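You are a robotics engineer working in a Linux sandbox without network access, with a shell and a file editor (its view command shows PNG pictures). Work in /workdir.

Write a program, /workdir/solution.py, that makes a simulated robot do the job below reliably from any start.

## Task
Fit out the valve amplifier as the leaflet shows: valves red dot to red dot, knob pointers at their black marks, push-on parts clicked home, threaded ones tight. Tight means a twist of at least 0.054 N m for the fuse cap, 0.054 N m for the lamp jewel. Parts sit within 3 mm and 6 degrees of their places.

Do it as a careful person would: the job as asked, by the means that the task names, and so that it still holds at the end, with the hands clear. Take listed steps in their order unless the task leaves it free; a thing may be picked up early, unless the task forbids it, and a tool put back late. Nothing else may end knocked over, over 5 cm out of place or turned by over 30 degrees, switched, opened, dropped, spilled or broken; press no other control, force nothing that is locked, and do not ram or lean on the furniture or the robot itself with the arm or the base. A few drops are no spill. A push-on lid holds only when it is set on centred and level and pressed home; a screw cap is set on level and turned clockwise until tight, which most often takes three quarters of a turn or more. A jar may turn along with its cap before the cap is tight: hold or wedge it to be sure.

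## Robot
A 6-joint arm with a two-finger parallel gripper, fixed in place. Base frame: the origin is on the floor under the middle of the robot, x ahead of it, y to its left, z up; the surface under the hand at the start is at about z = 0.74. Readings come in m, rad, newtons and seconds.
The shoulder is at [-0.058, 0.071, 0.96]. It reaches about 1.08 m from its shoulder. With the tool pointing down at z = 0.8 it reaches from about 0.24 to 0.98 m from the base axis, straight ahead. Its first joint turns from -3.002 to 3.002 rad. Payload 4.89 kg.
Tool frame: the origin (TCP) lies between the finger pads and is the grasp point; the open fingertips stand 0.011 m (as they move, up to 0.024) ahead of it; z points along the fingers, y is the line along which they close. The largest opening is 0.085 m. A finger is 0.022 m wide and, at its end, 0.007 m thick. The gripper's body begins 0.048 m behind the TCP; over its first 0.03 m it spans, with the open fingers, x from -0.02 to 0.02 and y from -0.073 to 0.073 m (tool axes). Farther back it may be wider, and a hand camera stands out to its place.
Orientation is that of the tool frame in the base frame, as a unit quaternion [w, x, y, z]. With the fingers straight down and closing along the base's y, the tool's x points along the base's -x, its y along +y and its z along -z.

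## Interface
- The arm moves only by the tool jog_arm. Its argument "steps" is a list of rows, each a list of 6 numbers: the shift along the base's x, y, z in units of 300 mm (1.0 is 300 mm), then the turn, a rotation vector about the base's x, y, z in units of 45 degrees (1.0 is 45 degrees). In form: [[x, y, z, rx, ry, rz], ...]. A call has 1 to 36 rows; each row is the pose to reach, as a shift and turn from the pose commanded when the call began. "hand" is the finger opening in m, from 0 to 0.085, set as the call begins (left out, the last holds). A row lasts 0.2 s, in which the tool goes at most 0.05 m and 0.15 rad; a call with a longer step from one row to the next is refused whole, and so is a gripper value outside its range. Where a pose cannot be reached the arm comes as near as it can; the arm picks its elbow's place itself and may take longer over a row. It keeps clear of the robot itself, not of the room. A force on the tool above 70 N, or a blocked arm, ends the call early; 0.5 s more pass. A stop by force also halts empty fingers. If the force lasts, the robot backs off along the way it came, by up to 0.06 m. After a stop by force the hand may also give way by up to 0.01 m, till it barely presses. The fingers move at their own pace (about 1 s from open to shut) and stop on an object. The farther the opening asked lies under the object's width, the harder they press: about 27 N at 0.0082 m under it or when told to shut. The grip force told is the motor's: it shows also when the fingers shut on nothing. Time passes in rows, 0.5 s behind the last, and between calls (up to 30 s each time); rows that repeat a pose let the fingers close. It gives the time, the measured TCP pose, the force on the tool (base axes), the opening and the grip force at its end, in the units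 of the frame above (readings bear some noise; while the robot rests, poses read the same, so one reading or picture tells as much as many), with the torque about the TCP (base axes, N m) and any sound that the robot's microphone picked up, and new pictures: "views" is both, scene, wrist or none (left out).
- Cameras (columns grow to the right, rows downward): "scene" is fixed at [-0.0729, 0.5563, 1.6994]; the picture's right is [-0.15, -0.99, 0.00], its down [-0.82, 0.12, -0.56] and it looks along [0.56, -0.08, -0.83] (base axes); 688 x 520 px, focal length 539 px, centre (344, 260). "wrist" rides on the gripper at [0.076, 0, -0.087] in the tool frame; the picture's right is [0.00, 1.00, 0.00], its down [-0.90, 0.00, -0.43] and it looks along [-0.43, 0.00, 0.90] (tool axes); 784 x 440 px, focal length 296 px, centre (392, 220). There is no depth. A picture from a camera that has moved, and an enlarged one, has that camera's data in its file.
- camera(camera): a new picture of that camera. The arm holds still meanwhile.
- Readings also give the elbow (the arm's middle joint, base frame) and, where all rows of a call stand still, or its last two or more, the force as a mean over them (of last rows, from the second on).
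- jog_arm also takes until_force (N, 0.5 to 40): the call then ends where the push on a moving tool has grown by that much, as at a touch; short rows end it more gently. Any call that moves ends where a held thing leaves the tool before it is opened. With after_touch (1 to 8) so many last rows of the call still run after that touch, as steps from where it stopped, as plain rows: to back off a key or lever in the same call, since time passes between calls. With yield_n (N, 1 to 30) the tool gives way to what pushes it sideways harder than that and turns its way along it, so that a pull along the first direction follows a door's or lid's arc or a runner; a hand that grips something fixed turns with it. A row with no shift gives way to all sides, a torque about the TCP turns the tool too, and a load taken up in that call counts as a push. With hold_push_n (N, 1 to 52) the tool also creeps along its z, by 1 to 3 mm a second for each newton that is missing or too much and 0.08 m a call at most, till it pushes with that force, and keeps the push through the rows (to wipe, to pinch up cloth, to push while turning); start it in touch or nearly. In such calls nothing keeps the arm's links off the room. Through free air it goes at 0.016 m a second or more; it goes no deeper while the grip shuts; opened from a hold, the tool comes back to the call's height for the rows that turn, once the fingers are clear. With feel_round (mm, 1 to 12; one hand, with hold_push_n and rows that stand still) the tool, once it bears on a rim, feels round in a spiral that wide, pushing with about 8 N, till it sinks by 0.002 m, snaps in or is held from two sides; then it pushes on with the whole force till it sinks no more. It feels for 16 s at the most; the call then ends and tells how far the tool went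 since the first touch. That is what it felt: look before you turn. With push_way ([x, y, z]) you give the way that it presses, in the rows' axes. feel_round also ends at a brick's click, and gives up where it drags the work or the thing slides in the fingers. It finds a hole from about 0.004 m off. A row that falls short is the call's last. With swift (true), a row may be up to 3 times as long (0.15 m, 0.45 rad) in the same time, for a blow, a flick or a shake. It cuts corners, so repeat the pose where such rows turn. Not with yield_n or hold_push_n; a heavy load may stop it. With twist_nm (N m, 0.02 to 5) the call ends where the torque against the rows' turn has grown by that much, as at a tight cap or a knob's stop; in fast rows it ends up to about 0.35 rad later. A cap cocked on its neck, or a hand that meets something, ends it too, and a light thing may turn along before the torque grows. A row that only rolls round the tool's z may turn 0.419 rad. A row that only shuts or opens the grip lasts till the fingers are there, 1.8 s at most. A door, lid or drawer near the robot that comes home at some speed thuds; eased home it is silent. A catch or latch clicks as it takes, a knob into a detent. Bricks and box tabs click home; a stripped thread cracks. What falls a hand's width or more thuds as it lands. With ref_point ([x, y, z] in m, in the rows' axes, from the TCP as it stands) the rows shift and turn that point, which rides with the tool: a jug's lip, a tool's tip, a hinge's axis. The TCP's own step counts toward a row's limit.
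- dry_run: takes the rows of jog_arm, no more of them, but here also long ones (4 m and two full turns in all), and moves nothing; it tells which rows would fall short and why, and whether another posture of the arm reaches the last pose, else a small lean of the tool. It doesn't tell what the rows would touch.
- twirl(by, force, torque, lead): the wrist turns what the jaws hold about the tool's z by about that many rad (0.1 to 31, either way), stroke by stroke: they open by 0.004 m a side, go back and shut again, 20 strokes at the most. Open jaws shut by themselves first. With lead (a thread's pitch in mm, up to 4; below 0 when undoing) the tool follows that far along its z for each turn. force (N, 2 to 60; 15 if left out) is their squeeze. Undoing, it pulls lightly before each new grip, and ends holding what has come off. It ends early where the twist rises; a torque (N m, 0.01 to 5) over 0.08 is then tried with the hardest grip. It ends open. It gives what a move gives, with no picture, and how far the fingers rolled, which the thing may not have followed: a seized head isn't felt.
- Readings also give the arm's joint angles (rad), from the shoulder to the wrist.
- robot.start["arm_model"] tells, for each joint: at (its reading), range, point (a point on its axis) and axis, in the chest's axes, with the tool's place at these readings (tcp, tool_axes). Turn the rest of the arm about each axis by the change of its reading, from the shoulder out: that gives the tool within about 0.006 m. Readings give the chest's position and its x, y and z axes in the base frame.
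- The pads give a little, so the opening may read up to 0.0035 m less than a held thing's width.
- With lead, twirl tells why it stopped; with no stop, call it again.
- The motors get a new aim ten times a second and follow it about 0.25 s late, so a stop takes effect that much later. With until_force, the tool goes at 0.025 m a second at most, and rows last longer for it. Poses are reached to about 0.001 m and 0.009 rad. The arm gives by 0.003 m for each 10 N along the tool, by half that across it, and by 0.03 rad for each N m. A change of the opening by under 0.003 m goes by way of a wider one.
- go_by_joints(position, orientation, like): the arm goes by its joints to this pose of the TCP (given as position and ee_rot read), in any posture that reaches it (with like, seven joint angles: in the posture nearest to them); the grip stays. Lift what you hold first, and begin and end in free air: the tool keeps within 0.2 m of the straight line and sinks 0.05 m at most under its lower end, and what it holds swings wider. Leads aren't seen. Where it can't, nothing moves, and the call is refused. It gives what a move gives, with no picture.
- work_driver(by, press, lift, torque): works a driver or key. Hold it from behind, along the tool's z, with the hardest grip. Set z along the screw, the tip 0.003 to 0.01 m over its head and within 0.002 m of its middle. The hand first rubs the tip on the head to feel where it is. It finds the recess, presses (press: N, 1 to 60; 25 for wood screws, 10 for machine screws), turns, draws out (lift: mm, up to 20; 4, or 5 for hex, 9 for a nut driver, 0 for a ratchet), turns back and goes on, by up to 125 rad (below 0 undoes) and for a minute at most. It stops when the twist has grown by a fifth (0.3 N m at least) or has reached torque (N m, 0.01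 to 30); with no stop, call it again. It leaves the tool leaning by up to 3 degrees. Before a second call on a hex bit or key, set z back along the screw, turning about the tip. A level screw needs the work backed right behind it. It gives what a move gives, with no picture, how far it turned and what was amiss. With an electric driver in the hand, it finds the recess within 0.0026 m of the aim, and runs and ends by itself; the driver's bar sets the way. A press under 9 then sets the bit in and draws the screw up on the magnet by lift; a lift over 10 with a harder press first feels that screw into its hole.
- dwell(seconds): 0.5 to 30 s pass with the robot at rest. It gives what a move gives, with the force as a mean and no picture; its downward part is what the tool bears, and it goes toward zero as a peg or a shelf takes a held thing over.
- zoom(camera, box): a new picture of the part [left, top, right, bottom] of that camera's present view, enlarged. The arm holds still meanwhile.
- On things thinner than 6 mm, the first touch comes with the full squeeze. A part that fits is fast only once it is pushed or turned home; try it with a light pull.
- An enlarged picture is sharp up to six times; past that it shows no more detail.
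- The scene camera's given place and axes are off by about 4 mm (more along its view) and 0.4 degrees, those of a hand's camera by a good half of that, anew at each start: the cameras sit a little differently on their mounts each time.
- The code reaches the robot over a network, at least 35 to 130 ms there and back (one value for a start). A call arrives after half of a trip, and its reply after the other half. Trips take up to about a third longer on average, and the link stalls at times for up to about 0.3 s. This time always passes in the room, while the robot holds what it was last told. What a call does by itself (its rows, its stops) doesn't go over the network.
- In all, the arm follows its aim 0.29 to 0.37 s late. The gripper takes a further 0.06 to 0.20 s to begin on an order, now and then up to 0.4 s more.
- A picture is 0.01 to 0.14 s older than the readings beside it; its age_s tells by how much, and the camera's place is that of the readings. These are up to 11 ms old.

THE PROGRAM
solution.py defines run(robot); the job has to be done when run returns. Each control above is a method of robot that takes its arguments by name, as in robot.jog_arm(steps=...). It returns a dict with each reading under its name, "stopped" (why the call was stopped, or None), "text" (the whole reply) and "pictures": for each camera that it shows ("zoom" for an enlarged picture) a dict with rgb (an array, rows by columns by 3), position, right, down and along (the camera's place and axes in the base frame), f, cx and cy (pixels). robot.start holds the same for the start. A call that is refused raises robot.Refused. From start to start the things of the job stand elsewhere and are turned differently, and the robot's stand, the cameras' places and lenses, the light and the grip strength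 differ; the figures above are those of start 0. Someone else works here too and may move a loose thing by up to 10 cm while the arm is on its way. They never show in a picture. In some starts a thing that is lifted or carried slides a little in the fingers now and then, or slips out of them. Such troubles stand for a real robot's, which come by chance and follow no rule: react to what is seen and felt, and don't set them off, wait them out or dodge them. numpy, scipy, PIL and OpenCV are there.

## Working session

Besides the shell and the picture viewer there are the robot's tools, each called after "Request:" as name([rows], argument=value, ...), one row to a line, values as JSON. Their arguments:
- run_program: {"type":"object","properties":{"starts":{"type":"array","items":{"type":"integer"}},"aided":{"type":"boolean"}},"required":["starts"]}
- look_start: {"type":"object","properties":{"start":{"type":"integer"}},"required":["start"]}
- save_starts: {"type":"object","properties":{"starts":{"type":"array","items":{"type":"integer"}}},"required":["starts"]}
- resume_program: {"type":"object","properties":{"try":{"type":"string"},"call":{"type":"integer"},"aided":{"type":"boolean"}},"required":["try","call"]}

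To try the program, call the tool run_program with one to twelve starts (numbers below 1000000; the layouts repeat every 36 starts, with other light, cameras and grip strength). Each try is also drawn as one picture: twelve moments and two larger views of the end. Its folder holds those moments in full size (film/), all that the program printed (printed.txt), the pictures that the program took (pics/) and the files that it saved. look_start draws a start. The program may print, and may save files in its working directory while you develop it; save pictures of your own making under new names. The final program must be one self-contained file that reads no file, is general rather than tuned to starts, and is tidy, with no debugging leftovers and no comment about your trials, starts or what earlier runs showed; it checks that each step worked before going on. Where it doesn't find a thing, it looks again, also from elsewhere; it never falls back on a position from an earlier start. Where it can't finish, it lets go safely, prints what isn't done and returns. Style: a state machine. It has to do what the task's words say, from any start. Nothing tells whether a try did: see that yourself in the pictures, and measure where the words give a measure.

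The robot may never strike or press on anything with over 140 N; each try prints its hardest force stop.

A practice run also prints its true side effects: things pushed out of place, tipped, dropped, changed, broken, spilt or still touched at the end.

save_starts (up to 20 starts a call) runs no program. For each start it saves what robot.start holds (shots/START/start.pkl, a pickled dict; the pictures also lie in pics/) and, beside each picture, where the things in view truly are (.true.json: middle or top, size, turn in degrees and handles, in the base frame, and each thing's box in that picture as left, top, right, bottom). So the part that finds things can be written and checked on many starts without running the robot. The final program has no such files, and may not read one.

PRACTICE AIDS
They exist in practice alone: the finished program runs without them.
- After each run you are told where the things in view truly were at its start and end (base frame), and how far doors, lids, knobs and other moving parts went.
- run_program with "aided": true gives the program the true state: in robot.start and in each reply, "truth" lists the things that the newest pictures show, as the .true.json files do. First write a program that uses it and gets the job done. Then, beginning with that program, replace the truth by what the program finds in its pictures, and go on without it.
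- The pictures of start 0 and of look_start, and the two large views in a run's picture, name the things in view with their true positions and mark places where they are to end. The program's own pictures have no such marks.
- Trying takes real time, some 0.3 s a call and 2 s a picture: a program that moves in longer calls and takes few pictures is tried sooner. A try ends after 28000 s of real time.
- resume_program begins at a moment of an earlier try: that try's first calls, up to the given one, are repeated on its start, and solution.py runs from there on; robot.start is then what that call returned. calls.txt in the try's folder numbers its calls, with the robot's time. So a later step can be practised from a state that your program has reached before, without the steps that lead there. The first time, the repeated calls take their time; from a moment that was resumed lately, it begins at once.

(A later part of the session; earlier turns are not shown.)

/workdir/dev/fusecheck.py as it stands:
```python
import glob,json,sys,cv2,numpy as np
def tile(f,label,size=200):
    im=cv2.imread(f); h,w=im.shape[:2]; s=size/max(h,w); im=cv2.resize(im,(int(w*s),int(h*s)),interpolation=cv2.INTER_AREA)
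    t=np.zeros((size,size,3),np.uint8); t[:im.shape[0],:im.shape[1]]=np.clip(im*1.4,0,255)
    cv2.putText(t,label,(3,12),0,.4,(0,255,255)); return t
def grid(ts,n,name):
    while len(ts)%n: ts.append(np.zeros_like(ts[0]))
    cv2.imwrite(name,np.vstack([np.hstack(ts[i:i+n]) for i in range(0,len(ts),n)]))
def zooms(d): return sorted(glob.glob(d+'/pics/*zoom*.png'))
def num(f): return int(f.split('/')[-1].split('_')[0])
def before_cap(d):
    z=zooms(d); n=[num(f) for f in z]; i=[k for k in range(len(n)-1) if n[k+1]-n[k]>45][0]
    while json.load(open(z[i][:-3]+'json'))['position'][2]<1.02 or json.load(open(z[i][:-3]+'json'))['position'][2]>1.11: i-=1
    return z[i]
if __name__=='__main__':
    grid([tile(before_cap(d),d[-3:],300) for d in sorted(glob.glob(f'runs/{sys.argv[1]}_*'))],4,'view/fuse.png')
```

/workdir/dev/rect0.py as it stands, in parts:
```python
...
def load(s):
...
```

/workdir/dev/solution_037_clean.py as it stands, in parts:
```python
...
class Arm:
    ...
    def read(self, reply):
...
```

View /workdir/view/fuse.png

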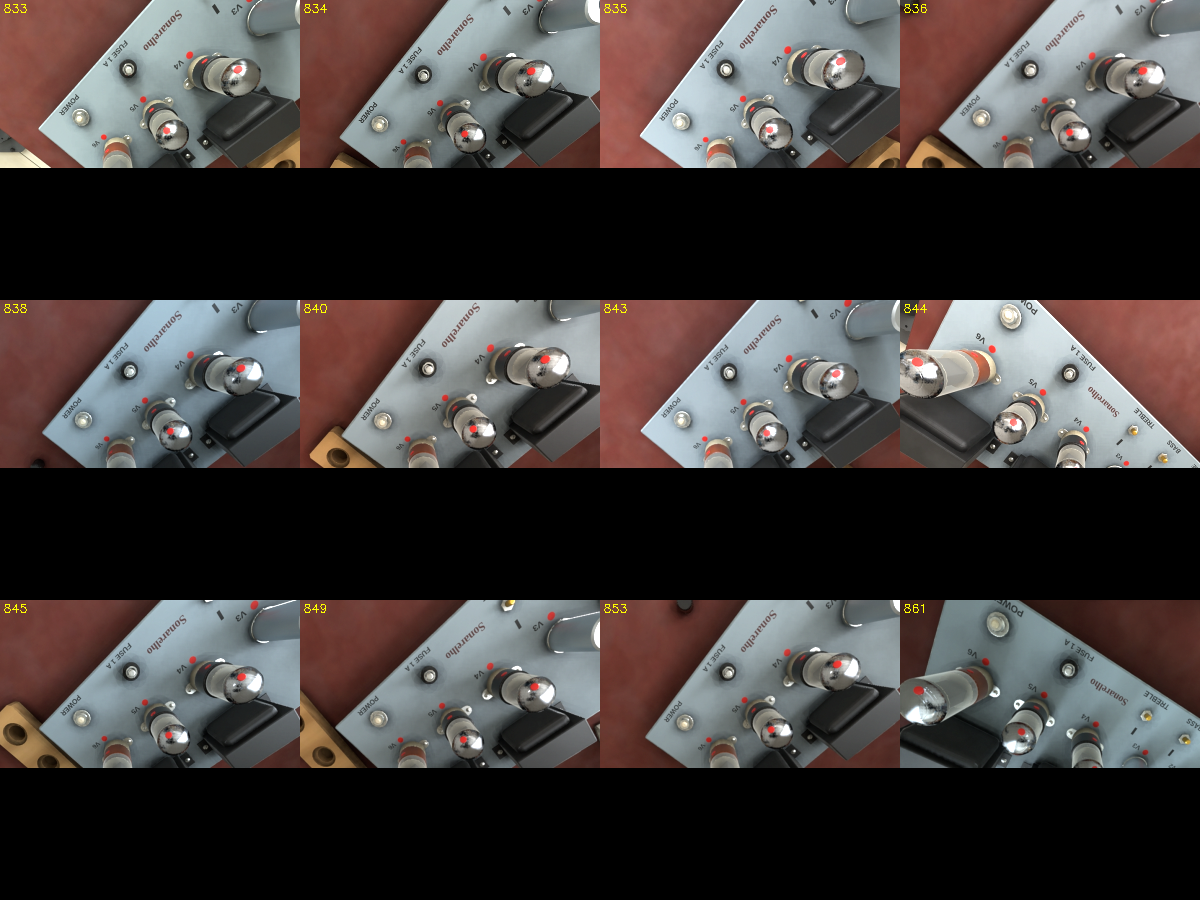

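View /workdir/view/tr.png

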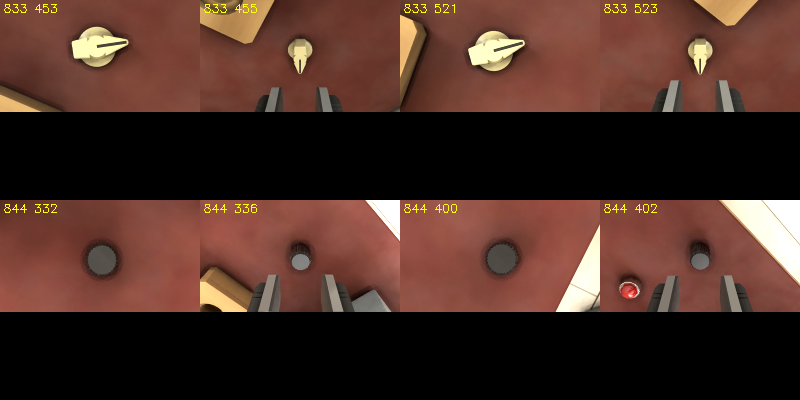

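Request:
run_program(starts=[765,864,866,868,878,882,883,884,887,890,892,893], aided=false)

```text
start 765: the program ran to its end; ended at 1093 s after 463 calls; force stops 0; side effects: none; picture: runs/038_start765/film.png
truly, at the start (base frame, m): amplifier chassis middle [0.634, 0.386, 0.805], turned 118.0 degrees; small valve middle [0.377, 0.561, 0.766], turned -48.0 degrees; valve shield middle [0.319, 0.525, 0.769], turned -29.0 degrees; small valve middle [0.393, 0.675, 0.766], turned 73.0 degrees; valve shield middle [0.251, 0.603, 0.769], turned 28.0 degrees; small valve middle [0.455, 0.669, 0.766], turned 41.0 degrees; valve shield middle [0.412, 0.737, 0.769], turned 37.0 degrees; output valve middle [0.813, 0.179, 0.788], turned -78.0 degrees; output valve middle [0.938, 0.296, 0.782], turned -3.0 degrees; rectifier valve middle [0.767, 0.138, 0.797], turned -33.0 degrees; pointer knob middle [0.945, 0.216, 0.748], turned -50.0 degrees; pointer knob middle [0.857, 0.082, 0.748], turned 19.0 degrees; pointer knob middle [0.989, 0.395, 0.748], turned -44.0 degrees; fuse cap middle [1.007, 0.14, 0.751], turned 68.0 degrees; lamp jewel middle [0.96, 0.167, 0.749], turned 29.0 degrees; valve holder middle [0.473, 0.609, 0.753], turned -45.0 degrees
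truly, at the end (base frame, m): amplifier chassis middle [0.634, 0.386, 0.805], turned 118.0 degrees; small valve middle [0.715, 0.248, 0.826], turned 117.0 degrees; valve shield middle [0.715, 0.248, 0.831], turned 129.0 degrees; small valve middle [0.664, 0.346, 0.826], turned 117.0 degrees; valve shield middle [0.664, 0.346, 0.831], turned 135.0 degrees; small valve middle [0.689, 0.297, 0.826], turned 118.0 degrees; valve shield middle [0.69, 0.297, 0.831], turned -86.0 degrees; output valve middle [0.632, 0.408, 0.841], turned 118.0 degrees; output valve middle [0.602, 0.465, 0.841], turned 118.0 degrees; rectifier valve middle [0.572, 0.523, 0.85], turned 115.0 degrees; pointer knob middle [0.753, 0.3, 0.809], turned 117.0 degrees; pointer knob middle [0.703, 0.397, 0.809], turned 117.0 degrees; pointer knob middle [0.728, 0.348, 0.809], turned 118.0 degrees; fuse cap middle [0.66, 0.484, 0.823], turned -65.0 degrees; lamp jewel middle [0.625, 0.551, 0.812], turned 18.0 degrees; valve holder middle [0.813, 0.179, 0.753], turned -48.0 degrees

start 864: the program ran to its end; ended at 1148 s after 543 calls; force stops 0; side effects: none; picture: runs/038_start864/film.png
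truly, at the start (base frame, m): amplifier chassis middle [0.659, 0.451, 0.805], turned -131.0 degrees; small valve middle [0.169, 0.607, 0.766], turned -96.0 degrees; valve shield middle [0.418, 0.701, 0.769], turned 109.0 degrees; small valve middle [0.351, 0.549, 0.766], turned 131.0 degrees; valve shield middle [0.202, 0.769, 0.769], turned -27.0 degrees; small valve middle [0.298, 0.647, 0.766], turned -133.0 degrees; valve shield middle [0.416, 0.535, 0.769], turned -51.0 degrees; output valve middle [0.652, 0.209, 0.788], turned -82.0 degrees; output valve middle [0.807, 0.304, 0.782], turned -67.0 degrees; rectifier valve middle [0.603, 0.171, 0.797], turned -37.0 degrees; pointer knob middle [0.71, 0.014, 0.748], turned 8.0 degrees; pointer knob middle [0.791, 0.14, 0.748], turned -166.0 degrees; pointer knob middle [0.785, 0.073, 0.748], turned 26.0 degrees; fuse cap middle [0.642, 0.087, 0.751], turned 169.0 degrees; lamp jewel middle [0.782, 0.233, 0.749], turned -135.0 degrees; valve holder middle [0.652, 0.209, 0.753], turned -52.0 degrees
truly, at the end (base frame, m): amplifier chassis middle [0.659, 0.451, 0.805], turned -131.0 degrees; small valve middle [0.686, 0.494, 0.826], turned -131.0 degrees; valve shield middle [0.722, 0.536, 0.831], turned 28.0 degrees; small valve middle [0.758, 0.577, 0.826], turned -132.0 degrees; valve shield middle [0.686, 0.494, 0.831], turned -98.0 degrees; small valve middle [0.722, 0.536, 0.826], turned -132.0 degrees; valve shield middle [0.758, 0.577, 0.831], turned -82.0 degrees; output valve middle [0.597, 0.393, 0.841], turned -131.0 degrees; output valve middle [0.64, 0.441, 0.841], turned -131.0 degrees; rectifier valve middle [0.554, 0.344, 0.85], turned -131.0 degrees; pointer knob middle [0.624, 0.511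, 0.809], turned -131.0 degrees; pointer knob middle [0.696, 0.594, 0.809], turned -131.0 degrees; pointer knob middle [0.66, 0.553, 0.809], turned -131.0 degrees; fuse cap middle [0.558, 0.44, 0.823], turned 88.0 degrees; lamp jewel middle [0.509, 0.383, 0.812], turned -177.0 degrees; valve holder middle [0.652, 0.209, 0.753], turned -52.0 degrees
Trouble: the pointer knob is not between the fingers

start 866: the program ran to its end; ended at 1212 s after 555 calls; force stops 0; side effects: none; picture: runs/038_start866/film.png
truly, at the start (base frame, m): amplifier chassis middle [0.823, -0.051, 0.805], turned -174.0 degrees; small valve middle [0.568, 0.208, 0.779], turned -97.0 degrees; valve shield middle [0.653, 0.298, 0.769], turned 6.0 degrees; small valve middle [0.667, 0.192, 0.766], turned -148.0 degrees; valve shield middle [0.839, 0.458, 0.769], turned 152.0 degrees; small valve middle [0.73, 0.153, 0.766], turned -167.0 degrees; valve shield middle [0.615, 0.408, 0.769], turned -55.0 degrees; output valve middle [0.77, -0.223, 0.788], turned -121.0 degrees; output valve middle [0.858, -0.299, 0.782], turned 72.0 degrees; rectifier valve middle [0.708, -0.223, 0.797], turned -76.0 degrees; pointer knob middle [0.627, -0.253, 0.748], turned -135.0 degrees; pointer knob middle [0.63, -0.332, 0.748], turned 24.0 degrees; pointer knob middle [0.689, -0.369, 0.748], turned -82.0 degrees; fuse cap middle [0.867, -0.355, 0.751], turned 6.0 degrees; lamp jewel middle [0.514, -0.176, 0.749], turned 130.0 degrees; valve holder middle [0.627, 0.171, 0.753], turned -122.0 degrees
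truly, at the end (base frame, m): amplifier chassis middle [0.823, -0.05, 0.805], turned -174.0 degrees; small valve middle [0.872, -0.037, 0.826], turned -175.0 degrees; valve shield middle [0.982, -0.026, 0.831], turned 32.0 degrees; small valve middle [0.927, -0.032, 0.826], turned -173.0 degrees; valve shield middle [0.927, -0.032, 0.831], turned 111.0 degrees; small valve middle [0.982, -0.026, 0.826], turned -175.0 degrees; valve shield middle [0.872, -0.037, 0.831], turned 141.0 degrees; output valve middle [0.802, -0.044, 0.841], turned -173.0 degrees; output valve middle [0.738, -0.051, 0.841], turned -174.0 degrees; rectifier valve middle [0.673, -0.058, 0.85], turned -178.0 degrees; pointer knob middle [0.948, 0.029, 0.809], turned -174.0 degrees; pointer knob middle [0.893, 0.023, 0.809], turned -174.0 degrees; pointer knob middle [0.838, 0.018, 0.809], turned -174.0 degrees; fuse cap middle [0.742, 0.01, 0.823], turned -88.0 degrees; lamp jewel middle [0.667, 0.002, 0.812], turned 12.0 degrees; valve holder middle [0.77, -0.223, 0.753], turned -90.0 degrees
Trouble: the lamp jewel is no longer in its place

start 868: the program ran to its end; ended at 1120 s after 495 calls; force stops 0; side effects: none; picture: runs/038_start868/film.png
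truly, at the start (base frame, m): amplifier chassis middle [0.679, -0.321, 0.805], turned -3.0 degrees; small valve middle [0.551, -0.065, 0.766], turned -131.0 degrees; valve shield middle [0.632, -0.145, 0.769], turned -89.0 degrees; small valve middle [0.615, -0.013, 0.766], turned -176.0 degrees; valve shield middle [0.596, 0.114, 0.769], turned -60.0 degrees; small valve middle [0.73, -0.048, 0.766], turned 22.0 degrees; valve shield middle [0.662, 0.225, 0.769], turned 156.0 degrees; output valve middle [0.652, -0.488, 0.788], turned -123.0 degrees; output valve middle [0.894, -0.476, 0.782], turned 24.0 degrees; rectifier valve middle [0.59, -0.484, 0.797], turned -78.0 degrees; pointer knob middle [0.498, -0.665, 0.748], turned 59.0 degrees; pointer knob middle [0.741, -0.584, 0.748], turned 143.0 degrees; pointer knob middle [0.856, -0.544, 0.748], turned -7.0 degrees; fuse cap middle [0.846, -0.602, 0.751], turned 14.0 degrees; lamp jewel middle [0.647, -0.58, 0.749], turned -151.0 degrees
truly, at the end (base frame, m): amplifier chassis middle [0.679, -0.321, 0.805], turned -3.0 degrees; small valve middle [0.519, -0.321, 0.826], turned -3.0 degrees; valve shield middle [0.519, -0.321, 0.831], turned -152.0 degrees; small valve middle [0.574, -0.323, 0.826], turned -3.0 degrees; valve shield middle [0.574, -0.323, 0.831], turned -172.0 degrees; small valve middle [0.629, -0.327, 0.826], turned -4.0 degrees; valve shield middle [0.629, -0.326, 0.831], turned -167.0 degrees; output valve middle [0.698, -0.33, 0.841], turned -3.0 degrees; output valve middle [0.763, -0.334, 0.841], turned -3.0 degrees; rectifier valve middle [0.828, -0.337, 0.85], turned -3.0 degrees; pointer knob middle [0.599, -0.383, 0.809], turned -3.0 degrees; pointer knob middle [0.544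, -0.38, 0.809], turned -4.0 degrees; pointer knob middle [0.653, -0.386, 0.809], turned -3.0 degrees; fuse cap middle [0.75, -0.393, 0.823], turned -170.0 degrees; lamp jewel middle [0.825, -0.397, 0.812], turned 136.0 degrees; valve holder middle [0.652, -0.488, 0.753], turned -93.0 degrees

start 878: the program ran to its end; ended at 1202 s after 539 calls; force stops 0; side effects: none; picture: runs/038_start878/film.png
truly, at the start (base frame, m): amplifier chassis middle [0.647, 0.475, 0.805], turned -135.0 degrees; glass fuse middle [0.442, 0.73, 0.76], turned -43.0 degrees; small valve middle [0.318, 0.516, 0.766], turned -17.0 degrees; valve shield middle [0.255, 0.635, 0.769], turned -165.0 degrees; small valve middle [0.417, 0.61, 0.766], turned 0.0 degrees; valve shield middle [0.189, 0.751, 0.769], turned 72.0 degrees; small valve middle [0.377, 0.727, 0.766], turned -178.0 degrees; valve shield middle [0.274, 0.48, 0.769], turned 138.0 degrees; output valve middle [0.727, 0.31, 0.788], turned -64.0 degrees; output valve middle [0.875, 0.366, 0.782], turned -103.0 degrees; rectifier valve middle [0.692, 0.259, 0.797], turned -19.0 degrees; pointer knob middle [0.615, 0.193, 0.748], turned 3.0 degrees; pointer knob middle [0.809, 0.148, 0.748], turned -16.0 degrees; pointer knob middle [0.865, 0.205, 0.748], turned 128.0 degrees; fuse cap middle [0.711, 0.13, 0.751], turned 165.0 degrees; lamp jewel middle [0.547, 0.204, 0.749], turned -67.0 degrees
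truly, at the end (base frame, m): amplifier chassis middle [0.647, 0.475, 0.805], turned -135.0 degrees; small valve middle [0.677, 0.516, 0.826], turned -133.0 degrees; valve shield middle [0.715, 0.555, 0.831], turned 121.0 degrees; small valve middle [0.754, 0.593, 0.826], turned -135.0 degrees; valve shield middle [0.677, 0.516, 0.831], turned -73.0 degrees; small valve middle [0.715, 0.555, 0.826], turned -135.0 degrees; valve shield middle [0.754, 0.593, 0.831], turned 124.0 degrees; output valve middle [0.627, 0.466, 0.841], turned -134.0 degrees; output valve middle [0.581, 0.42, 0.841], turned -135.0 degrees; rectifier valve middle [0.535, 0.374, 0.85], turned -135.0 degrees; pointer knob middle [0.655, 0.576, 0.809], turned -135.0 degrees; pointer knob middle [0.616, 0.537, 0.809], turned -135.0 degrees; pointer knob middle [0.694, 0.615, 0.809], turned -135.0 degrees; fuse cap middle [0.546, 0.47, 0.823], turned 110.0 degrees; lamp jewel middle [0.493, 0.417, 0.812], turned -97.0 degrees; valve holder middle [0.726, 0.31, 0.753], turned -34.0 degrees
Trouble: the pointer knob is not between the fingers

start 882: the program ran to its end; ended at 1337 s after 604 calls; force stops 0; side effects: none; picture: runs/038_start882/film.png
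truly, at the start (base frame, m): amplifier chassis middle [0.528, -0.381, 0.805], turned 41.0 degrees; small valve middle [0.692, -0.066, 0.766], turned 146.0 degrees; valve shield middle [0.528, -0.131, 0.769], turned 172.0 degrees; small valve middle [0.798, -0.129, 0.766], turned 154.0 degrees; valve shield middle [0.842, -0.179, 0.769], turned -153.0 degrees; small valve middle [0.815, -0.229, 0.766], turned -92.0 degrees; valve shield middle [0.865, -0.024, 0.769], turned 51.0 degrees; output valve middle [0.288, -0.566, 0.788], turned -159.0 degrees; output valve middle [0.499, -0.621, 0.782], turned 108.0 degrees; rectifier valve middle [0.239, -0.528, 0.797], turned -114.0 degrees; pointer knob middle [0.19, -0.647, 0.748], turned -179.0 degrees; pointer knob middle [0.269, -0.661, 0.748], turned -106.0 degrees; pointer knob middle [0.457, -0.683, 0.748], turned -178.0 degrees; fuse cap middle [0.198, -0.408, 0.751], turned -4.0 degrees; lamp jewel middle [0.229, -0.773, 0.749], turned 106.0 degrees; valve holder middle [0.288, -0.566, 0.753], turned -129.0 degrees
truly, at the end (base frame, m): amplifier chassis middle [0.528, -0.381, 0.805], turned 41.0 degrees; small valve middle [0.455, -0.457, 0.826], turned 39.0 degrees; valve shield middle [0.413, -0.493, 0.831], turned -112.0 degrees; small valve middle [0.496, -0.42, 0.826], turned 42.0 degrees; valve shield middle [0.455, -0.456, 0.831], turned -51.0 degrees; small valve middle [0.414, -0.493, 0.826], turned 43.0 degrees; valve shield middle [0.496, -0.42, 0.831], turned 152.0 degrees; output valve middle [0.597, -0.331, 0.841], turned 41.0 degrees; output valve middle [0.548, -0.374, 0.841], turned 41.0 degrees; rectifier valve middle [0.646, -0.288, 0.85], turned 42.0 degrees; pointer knob middle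 [0.555, -0.445, 0.809], turned 41.0 degrees; pointer knob middle [0.514, -0.481, 0.809], turned 41.0 degrees; pointer knob middle [0.473, -0.518, 0.809], turned 41.0 degrees; fuse cap middle [0.629, -0.382, 0.823], turned -43.0 degrees; lamp jewel middle [0.686, -0.333, 0.812], turned -68.0 degrees; valve holder middle [0.67, -0.139, 0.753], turned -139.0 degrees

start 883: the program ran to its end; ended at 1070 s after 460 calls; force stops 0; side effects: none; picture: runs/038_start883/film.png
truly, at the start (base frame, m): amplifier chassis middle [0.804, 0.072, 0.805], turned -93.0 degrees; small valve middle [0.659, 0.223, 0.766], turned -70.0 degrees; valve shield middle [0.617, 0.17, 0.769], turned 101.0 degrees; small valve middle [0.759, 0.367, 0.779], turned -115.0 degrees; valve shield middle [0.601, 0.064, 0.769], turned 109.0 degrees; small valve middle [0.841, 0.303, 0.766], turned -92.0 degrees; valve shield middle [0.619, 0.309, 0.769], turned -61.0 degrees; output valve middle [0.867, -0.186, 0.782], turned 68.0 degrees; output valve middle [0.763, -0.292, 0.782], turned 153.0 degrees; rectifier valve middle [0.647, -0.195, 0.797], turned -72.0 degrees; pointer knob middle [0.643, -0.278, 0.748], turned -108.0 degrees; pointer knob middle [0.743, -0.403, 0.748], turned -169.0 degrees; pointer knob middle [0.832, -0.299, 0.748], turned -39.0 degrees; fuse cap middle [0.838, -0.399, 0.751], turned -12.0 degrees; lamp jewel middle [0.667, -0.392, 0.749], turned 37.0 degrees; valve holder middle [0.709, -0.192, 0.753], turned -87.0 degrees
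truly, at the end (base frame, m): amplifier chassis middle [0.804, 0.072, 0.805], turned -93.0 degrees; small valve middle [0.801, 0.177, 0.826], turned -92.0 degrees; valve shield middle [0.803, 0.232, 0.831], turned 18.0 degrees; small valve middle [0.798, 0.122, 0.826], turned -92.0 degrees; valve shield middle [0.798, 0.123, 0.831], turned 16.0 degrees; small valve middle [0.804, 0.233, 0.826], turned -92.0 degrees; valve shield middle [0.801, 0.177, 0.831], turned -24.0 degrees; output valve middle [0.795, 0.053, 0.841], turned -93.0 degrees; output valve middle [0.792, -0.012, 0.841], turned -92.0 degrees; rectifier valve middle [0.789, -0.077, 0.85], turned -91.0 degrees; pointer knob middle [0.744, 0.207, 0.809], turned -92.0 degrees; pointer knob middle [0.739, 0.097, 0.809], turned -92.0 degrees; pointer knob middle [0.742, 0.152, 0.809], turned -92.0 degrees; fuse cap middle [0.733, 0.0, 0.823], turned 76.0 degrees; lamp jewel middle [0.729, -0.075, 0.812], turned 155.0 degrees; leaflet middle [1.028, 0.342, 0.873], turned -89.0 degrees

start 884: the program ran to its end; ended at 1316 s after 606 calls; force stops 0; side effects: none; picture: runs/038_start884/film.png
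truly, at the start (base frame, m): amplifier chassis middle [0.272, -0.375, 0.805], turned -113.0 degrees; small valve middle [0.489, -0.137, 0.766], turned 93.0 degrees; valve shield middle [0.573, -0.103, 0.769], turned 99.0 degrees; small valve middle [0.477, -0.206, 0.779], turned -175.0 degrees; valve shield middle [0.49, -0.022, 0.769], turned 82.0 degrees; small valve middle [0.542, -0.196, 0.766], turned -76.0 degrees; valve shield middle [0.401, -0.102, 0.769], turned -67.0 degrees; output valve middle [0.182, -0.7, 0.788], turned -158.0 degrees; output valve middle [0.231, -0.738, 0.788], turned -83.0 degrees; rectifier valve middle [-0.008, -0.561, 0.756], turned -137.0 degrees; pointer knob middle [-0.008, -0.685, 0.748], turned 27.0 degrees; pointer knob middle [0.072, -0.76, 0.748], turned -176.0 degrees; pointer knob middle [-0.034, -0.63, 0.748], turned -63.0 degrees; fuse cap middle [0.456, -0.631, 0.751], turned 164.0 degrees; lamp jewel middle [0.194, -0.847, 0.749], turned 61.0 degrees
truly, at the end (base frame, m): amplifier chassis middle [0.272, -0.375, 0.805], turned -113.0 degrees; small valve middle [0.306, -0.275, 0.826], turned -113.0 degrees; valve shield middle [0.285, -0.326, 0.831], turned -4.0 degrees; small valve middle [0.328, -0.224, 0.826], turned -113.0 degrees; valve shield middle [0.306, -0.275, 0.831], turned -91.0 degrees; small valve middle [0.284, -0.326, 0.826], turned -113.0 degrees; valve shield middle [0.327, -0.224, 0.831], turned -19.0 degrees; output valve middle [0.257, -0.39, 0.841], turned -112.0 degrees; output valve middle [0.232, -0.45, 0.841], turned -113.0 degrees; rectifier valve middle [0.207, -0.51, 0.85], turned -113.0 degrees; pointer knob middle [0.242, -0.278, 0.809], turned -112.0 degrees; pointer knob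 middle [0.22, -0.329, 0.809], turned -113.0 degrees; pointer knob middle [0.263, -0.227, 0.809], turned -113.0 degrees; fuse cap middle [0.181, -0.417, 0.823], turned 131.0 degrees; lamp jewel middle [0.151, -0.486, 0.812], turned -7.0 degrees; valve holder middle [0.491, -0.22, 0.753], turned -135.0 degrees
Trouble: the rectifier valve was not found

start 887: the program ran to its end; ended at 1011 s after 471 calls; force stops 0; side effects: none; picture: runs/038_start887/film.png
truly, at the start (base frame, m): amplifier chassis middle [0.518, -0.432, 0.805], turned -90.0 degrees; glass fuse middle [0.556, -0.156, 0.76], turned -91.0 degrees; small valve middle [0.411, -0.154, 0.779], turned -66.0 degrees; valve shield middle [0.349, -0.261, 0.769], turned -104.0 degrees; small valve middle [0.501, -0.11, 0.766], turned 15.0 degrees; valve shield middle [0.441, -0.087, 0.769], turned 159.0 degrees; small valve middle [0.614, -0.165, 0.766], turned 90.0 degrees; valve shield middle [0.308, -0.102, 0.769], turned 90.0 degrees; output valve middle [0.462, -0.691, 0.788], turned -123.0 degrees; output valve middle [0.683, -0.596, 0.782], turned -85.0 degrees; rectifier valve middle [0.4, -0.687, 0.797], turned -78.0 degrees; pointer knob middle [0.391, -0.826, 0.748], turned -157.0 degrees; pointer knob middle [0.313, -0.774, 0.748], turned 158.0 degrees; pointer knob middle [0.446, -0.778, 0.748], turned -132.0 degrees; fuse cap middle [0.311, -0.713, 0.751], turned 46.0 degrees; lamp jewel middle [0.391, -0.311, 0.749], turned -139.0 degrees
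truly, at the end (base frame, m): amplifier chassis middle [0.517, -0.432, 0.805], turned -90.0 degrees; small valve middle [0.508, -0.272, 0.826], turned -89.0 degrees; valve shield middle [0.508, -0.272, 0.831], turned -83.0 degrees; small valve middle [0.509, -0.382, 0.826], turned -90.0 degrees; valve shield middle [0.509, -0.327, 0.831], turned 110.0 degrees; small valve middle [0.509, -0.327, 0.826], turned -90.0 degrees; valve shield middle [0.509, -0.382, 0.831], turned 51.0 degrees; output valve middle [0.51, -0.517, 0.841], turned -89.0 degrees; output valve middle [0.509, -0.452, 0.841], turned -89.0 degrees; rectifier valve middle [0.51, -0.582, 0.85], turned -89.0 degrees; pointer knob middle [0.451, -0.41, 0.809], turned -89.0 degrees; pointer knob middle [0.451, -0.355, 0.809], turned -90.0 degrees; pointer knob middle [0.451, -0.3, 0.809], turned -90.0 degrees; fuse cap middle [0.45, -0.507, 0.823], turned 66.0 degrees; lamp jewel middle [0.45, -0.582, 0.812], turned -99.0 degrees; leaflet middle [0.734, -0.134, 0.873], turned -90.0 degrees

start 890: the program ran to its end; ended at 1196 s after 564 calls; force stops 0; side effects: none; picture: runs/038_start890/film.png
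truly, at the start (base frame, m): amplifier chassis middle [0.619, 0.478, 0.805], turned -144.0 degrees; glass fuse middle [0.338, 0.735, 0.76], turned -36.0 degrees; small valve middle [0.344, 0.61, 0.766], turned 22.0 degrees; valve shield middle [0.302, 0.822, 0.769], turned 175.0 degrees; small valve middle [0.419, 0.638, 0.766], turned 155.0 degrees; valve shield middle [0.5, 0.631, 0.769], turned 79.0 degrees; small valve middle [0.313, 0.771, 0.766], turned -139.0 degrees; valve shield middle [0.15, 0.647, 0.769], turned -173.0 degrees; output valve middle [0.694, 0.261, 0.788], turned -54.0 degrees; output valve middle [0.9, 0.349, 0.782], turned 26.0 degrees; rectifier valve middle [0.669, 0.204, 0.797], turned -9.0 degrees; pointer knob middle [0.849, 0.115, 0.748], turned -61.0 degrees; pointer knob middle [0.913, 0.272, 0.748], turned -141.0 degrees; pointer knob middle [0.897, 0.193, 0.748], turned 37.0 degrees; fuse cap middle [0.801, 0.178, 0.751], turned -93.0 degrees; lamp jewel middle [0.627, 0.111, 0.749], turned 118.0 degrees
truly, at the end (base frame, m): amplifier chassis middle [0.619, 0.478, 0.805], turned -144.0 degrees; small valve middle [0.699, 0.547, 0.826], turned -144.0 degrees; valve shield middle [0.699, 0.547, 0.831], turned 31.0 degrees; small valve middle [0.744, 0.579, 0.826], turned -144.0 degrees; valve shield middle [0.744, 0.579, 0.831], turned 15.0 degrees; small valve middle [0.654, 0.514, 0.826], turned -144.0 degrees; valve shield middle [0.654, 0.514, 0.831], turned -147.0 degrees; output valve middle [0.598, 0.473, 0.841], turned -143.0 degrees; output valve middle [0.545, 0.435, 0.841], turned -145.0 degrees; rectifier valve middle [0.493, 0.397, 0.85], turned -144.0 degrees; pointer knob middle [0.598, 0.545, 0.809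], turned -144.0 degrees; pointer knob middle [0.687, 0.609, 0.809], turned -144.0 degrees; pointer knob middle [0.642, 0.577, 0.809], turned -144.0 degrees; fuse cap middle [0.518, 0.489, 0.823], turned -127.0 degrees; lamp jewel middle [0.457, 0.445, 0.812], turned 39.0 degrees; valve holder middle [0.694, 0.261, 0.753], turned -24.0 degrees
Trouble: the pointer knob is no longer in its place

start 892: the program ran to its end; ended at 1056 s after 492 calls; force stops 0; side effects: none; picture: runs/038_start892/film.png
truly, at the start (base frame, m): amplifier chassis middle [0.481, -0.335, 0.805], turned -140.0 degrees; small valve middle [0.628, -0.093, 0.779], turned -116.0 degrees; valve shield middle [0.514, -0.089, 0.769], turned -66.0 degrees; small valve middle [0.793, -0.159, 0.766], turned 30.0 degrees; valve shield middle [0.772, -0.096, 0.769], turned 12.0 degrees; small valve middle [0.762, -0.213, 0.766], turned 102.0 degrees; valve shield middle [0.675, -0.04, 0.769], turned 42.0 degrees; output valve middle [0.323, -0.559, 0.788], turned -163.0 degrees; output valve middle [0.552, -0.675, 0.782], turned 74.0 degrees; rectifier valve middle [0.277, -0.517, 0.797], turned -118.0 degrees; pointer knob middle [0.114, -0.54, 0.748], turned 169.0 degrees; pointer knob middle [0.193, -0.571, 0.748], turned -140.0 degrees; pointer knob middle [0.291, -0.685, 0.748], turned -55.0 degrees; fuse cap middle [0.42, -0.656, 0.751], turned -108.0 degrees; lamp jewel middle [0.459, -0.577, 0.749], turned 143.0 degrees; valve holder middle [0.323, -0.559, 0.753], turned -133.0 degrees
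truly, at the end (base frame, m): amplifier chassis middle [0.481, -0.335, 0.805], turned -139.0 degrees; small valve middle [0.598, -0.225, 0.826], turned -139.0 degrees; valve shield middle [0.598, -0.225, 0.831], turned 75.0 degrees; small valve middle [0.514, -0.297, 0.826], turned -139.0 degrees; valve shield middle [0.514, -0.296, 0.831], turned -118.0 degrees; small valve middle [0.556, -0.261, 0.826], turned -140.0 degrees; valve shield middle [0.556, -0.261, 0.831], turned -77.0 degrees; output valve middle [0.461, -0.342, 0.841], turned -139.0 degrees; output valve middle [0.411, -0.384, 0.841], turned -140.0 degrees; rectifier valve middle [0.362, -0.426, 0.85], turned -139.0 degrees; pointer knob middle [0.497, -0.235, 0.809], turned -139.0 degrees; pointer knob middle [0.539, -0.199, 0.809], turned -139.0 degrees; pointer knob middle [0.455, -0.271, 0.809], turned -140.0 degrees; fuse cap middle [0.38, -0.332, 0.823], turned 173.0 degrees; lamp jewel middle [0.323, -0.381, 0.812], turned 84.0 degrees; valve holder middle [0.672, -0.148, 0.753], turned -141.0 degrees

start 893: the program ran to its end; ended at 1012 s after 472 calls; force stops 0; side effects: none; picture: runs/038_start893/film.png
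truly, at the start (base frame, m): amplifier chassis middle [0.796, -0.093, 0.805], turned -82.0 degrees; small valve middle [0.697, 0.156, 0.766], turned -81.0 degrees; valve shield middle [0.605, -0.039, 0.769], turned -78.0 degrees; small valve middle [0.728, 0.245, 0.766], turned 4.0 degrees; valve shield middle [0.591, 0.066, 0.769], turned 98.0 degrees; small valve middle [0.862, 0.157, 0.766], turned -139.0 degrees; valve shield middle [0.675, 0.286, 0.769], turned -97.0 degrees; output valve middle [0.782, -0.354, 0.788], turned -123.0 degrees; output valve middle [0.844, -0.357, 0.788], turned -48.0 degrees; rectifier valve middle [0.72, -0.352, 0.797], turned -78.0 degrees; pointer knob middle [0.587, -0.353, 0.748], turned 52.0 degrees; pointer knob middle [0.643, -0.471, 0.748], turned -120.0 degrees; pointer knob middle [0.892, -0.46, 0.748], turned -135.0 degrees; fuse cap middle [0.64, -0.516, 0.751], turned -57.0 degrees; lamp jewel middle [0.909, -0.383, 0.749], turned -1.0 degrees
truly, at the end (base frame, m): amplifier chassis middle [0.796, -0.093, 0.805], turned -82.0 degrees; small valve middle [0.767, 0.064, 0.826], turned -83.0 degrees; valve shield middle [0.774, 0.01, 0.831], turned -31.0 degrees; small valve middle [0.782, -0.044, 0.826], turned -83.0 degrees; valve shield middle [0.767, 0.065, 0.831], turned -124.0 degrees; small valve middle [0.774, 0.01, 0.826], turned -82.0 degrees; valve shield middle [0.782, -0.044, 0.831], turned -9.0 degrees; output valve middle [0.791, -0.114, 0.841], turned -82.0 degrees; output valve middle [0.799, -0.178, 0.841], turned -82.0 degrees; rectifier valve middle [0.808, -0.242, 0.85], turned -82.0 degrees; pointer knob middle [0.713, 0.03, 0.809], turned -82.0 degrees; pointer knob middle [0.721,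 -0.025, 0.809], turned -82.0 degrees; pointer knob middle [0.728, -0.08, 0.809], turned -83.0 degrees; fuse cap middle [0.738, -0.176, 0.823], turned -139.0 degrees; lamp jewel middle [0.748, -0.25, 0.812], turned -3.0 degrees; leaflet middle [1.034, 0.216, 0.873], turned -90.0 degrees
```

```bash
cd /workdir
python3 - <<'E'
import sys; sys.path.insert(0,'dev')
from fusecheck import *
grid([tile(before_cap(d),d[-3:],300)[:170] for d in sorted(glob.glob('runs/038_*'))],4,'view/fuse.png')
ts=[]
for s in (864,866,878,890,884):
    z=zooms(f'runs/038_start{s}'); P=[np.array(json.load(open(f[:-3]+'json'))['position']) for f in z]; h=[p[2] for p in P]
    runs=[i for i in range(40,len(z)-4) if min(h[i:i+4])>1.12 and h[i-1]<1.12]
    for i in runs:
        j=i
        while h[j]>1.12: j+=1
        idx=[i-3,i-2,j,j+1] if s!=884 else [i-6,i-5,i-4,i-3,i-2,j,j+1,j+2]
        ts+=[tile(z[k],f'{s} {num(z[k])}',240)[:140] for k in idx]
        print(s,[(num(z[k]),P[k].round(3).tolist()) for k in idx])
grid(ts,4,'view/tr.png')
E
cmp solution.py dev/solution_037_clean.py && cmp solution.py runs/038_start893/solution.py && echo same; grep -n "open(\|pickle\|truth\|import " solution.py; grep -n -i "start \|trial\|run 0\|debug" solution.py | head -20
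```

```text
864 [(515, [0.712, 0.012, 0.954]), (518, [0.699, 0.099, 0.897]), (581, [0.776, 0.061, 0.956]), (583, [0.775, 0.149, 0.895])]
866 [(408, [0.513, -0.175, 0.956]), (410, [0.437, -0.177, 0.905]), (471, [0.55, -0.232, 0.956]), (473, [0.473, -0.234, 0.903])]
878 [(468, [0.615, 0.191, 0.955]), (471, [0.619, 0.115, 0.906]), (536, [0.864, 0.204, 0.954]), (538, [0.924, 0.251, 0.908])]
890 [(541, [0.638, 0.609, 1.037]), (543, [0.565, 0.556, 1.037]), (602, [0.814, 0.189, 0.954]), (605, [0.756, 0.149, 0.908])]
884 [(299, [0.342, -0.662, 0.956]), (301, [0.34, -0.68, 0.932]), (314, [0.343, -0.663, 1.041]), (316, [0.313, -0.658, 1.038]), (318, [0.372, -0.672, 1.039]), (380, [0.294, -0.676, 0.954]), (382, [0.273, -0.68, 0.931]), (396, [0.343, -0.663, 1.04])]
same
7:from copy import copy
8:from dataclasses import dataclass, field, replace
9:from functools import partial
10:from operator import itemgetter
12:import cv2
13:import numpy as np
14:from scipy import ndimage
15:from scipy.optimize import least_squares
16:from scipy.spatial.transform import Rotation
590:        """Waypoints from start to goal that keep clear of everything, as low and short as may be; else None."""
612:        shoulder, middle = self.kinematics.shoulder, (start + goal) / 2
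957:    start = np.r_[chassis.origin[:2], chassis.yaw, [] if lens is None else lens]
```

View /workdir/view/fuse.png

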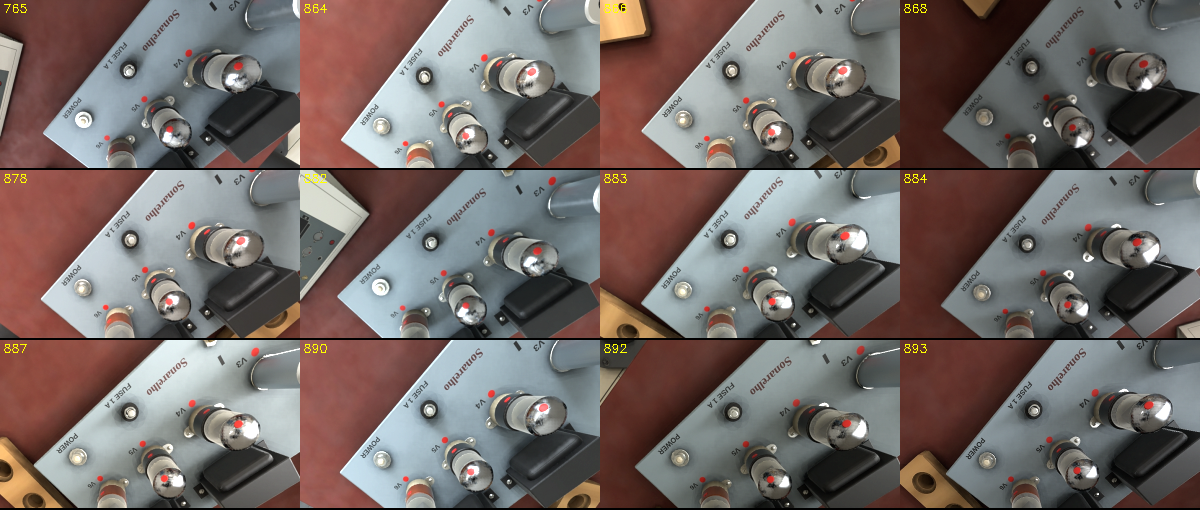

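View /workdir/view/tr.png

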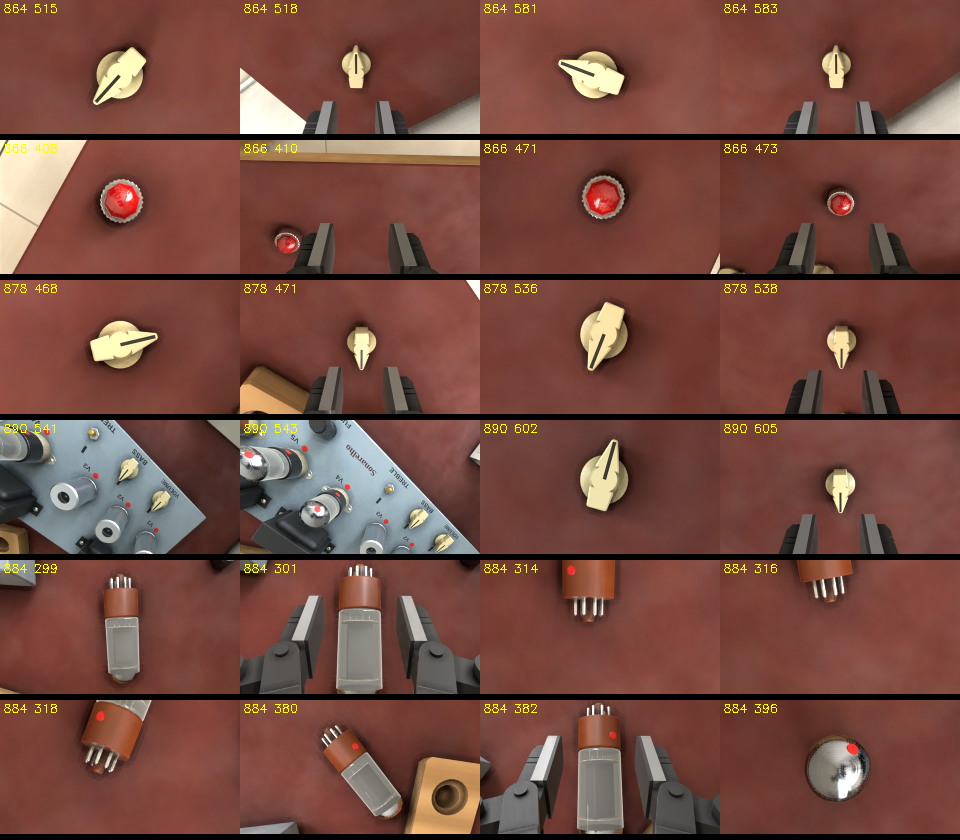

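```bash
cd /workdir; python3 - <<'E'
import sys,re; sys.path.insert(0,'dev')
from fusecheck import *
CH={834:(.577,.456,-52),838:(.541,-.374,-143),843:(.695,-.391,-175),845:(.852,-.047,-87),853:(.73,-.074,-90),835:(.844,-.047,169),836:(.853,-.196,-95),861:(.727,.524,40),833:(.694,.231,-135),840:(.501,.437,-41),844:(.547,-.431,128),849:(.403,-.483,-129),
765:(.634,.386,118),864:(.659,.451,-131),866:(.823,-.05,-174),868:(.679,-.321,-3),878:(.647,.475,-135),882:(.528,-.381,41),883:(.804,.072,-93),884:(.272,-.375,-113),887:(.517,-.432,-90),890:(.619,.478,-144),892:(.481,-.335,-139),893:(.796,-.093,-82)}
A=np.array([[0,1,0],[-0.903,0,-0.430],[-0.430,0,0.903]]).T
ts=[]
for d in sorted(glob.glob('runs/03[78]_*')):
    s=int(d[-3:]); z=zooms(d); J=[json.load(open(f[:-3]+'json')) for f in z]; n=[num(f) for f in z]; h=[j['position'][2] for j in J]
    surveys=sum(min(h[i:i+6])>1.12 and max(h[i-2:i])<1.12 for i in range(2,len(z)-6))
    picks=[];re_=[]
    for i in range(len(z)-1):
        if n[i+1]-n[i]>=9:
            j=J[i]; R=np.array([j['right'],j['down'],j['along']]).T@A.T; tcp=j['position']-R@[0.076,0,-0.087]
            x,y,a=CH[s]; a=np.radians(a); q=(tcp[:2]-(x,y))@np.array([[np.cos(a),-np.sin(a)],[np.sin(a),np.cos(a)]])
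            picks.append(i)
            if abs(q[0])<.19 and abs(q[1])<.09: re_.append((n[i],(q*1000).round().tolist())); ts.append(tile(z[i-2],f'{s} {n[i-2]}',200)[:120]); ts.append(tile(z[i],f'{s} {n[i]}',200)[:120]); ts.append(tile(z[i+1],f'{s} {n[i+1]}',200)[:120])
    print(s,'surveys',surveys,'picks',len(picks),'on chassis',re_, open(d+'/printed.txt').read().strip()[:60])
grid(ts,6,'view/refit.png')
E
```

```text
833 surveys 2 picks 16 on chassis [] Trouble: the pointer knob is not between the fingers
834 surveys 1 picks 18 on chassis [(155, [-105.0, -8.0]), (198, [-50.0, -9.0])] 
835 surveys 1 picks 18 on chassis [] 
836 surveys 0 picks 16 on chassis [] 
838 surveys 1 picks 16 on chassis [] 
840 surveys 1 picks 15 on chassis [] 
843 surveys 1 picks 16 on chassis [] 
844 surveys 2 picks 16 on chassis [] Trouble: the fuse cap is not between the fingers
845 surveys 1 picks 17 on chassis [] 
849 surveys 1 picks 15 on chassis [] 
853 surveys 1 picks 19 on chassis [(171, [-49.0, -7.0]), (270, [20.0, -6.0])] 
861 surveys 1 picks 16 on chassis [] 
765 surveys 1 picks 15 on chassis [] 
864 surveys 2 picks 15 on chassis [] Trouble: the pointer knob is not between the fingers
866 surveys 2 picks 16 on chassis [(169, [-50.0, -9.0])] Trouble: the lamp jewel is no longer in its place
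868 surveys 1 picks 16 on chassis [] 
878 surveys 2 picks 15 on chassis [] Trouble: the pointer knob is not between the fingers
882 surveys 1 picks 19 on chassis [(164, [-104.0, -9.0]), (301, [18.0, -9.0]), (340, [85.0, -7.0])] 
883 surveys 1 picks 15 on chassis [] 
884 surveys 2 picks 19 on chassis [] Trouble: the rectifier valve was not found
887 surveys 1 picks 15 on chassis [] 
890 surveys 2 picks 15 on chassis [] Trouble: the pointer knob is no longer in its place
892 surveys 1 picks 15 on chassis [] 
893 surveys 1 picks 15 on chassis [] 
```

View /workdir/view/refit.png

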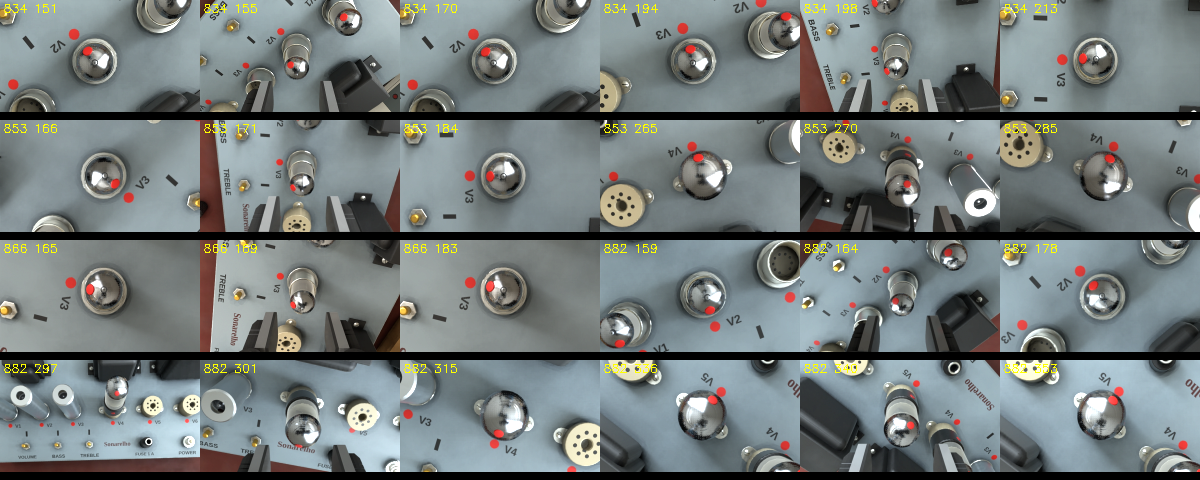

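View /workdir/runs/038_start884/film.png

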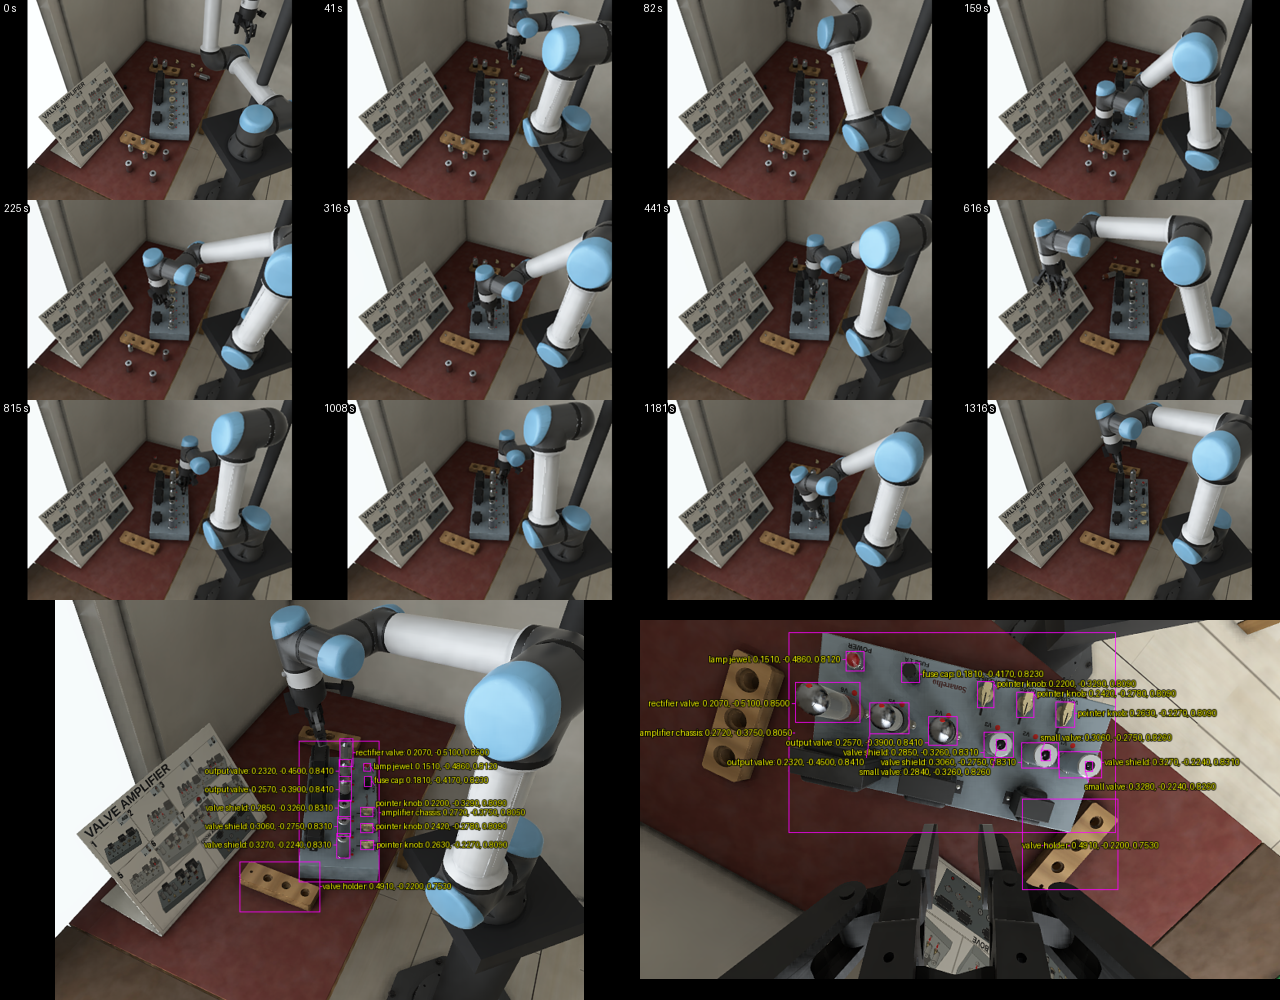

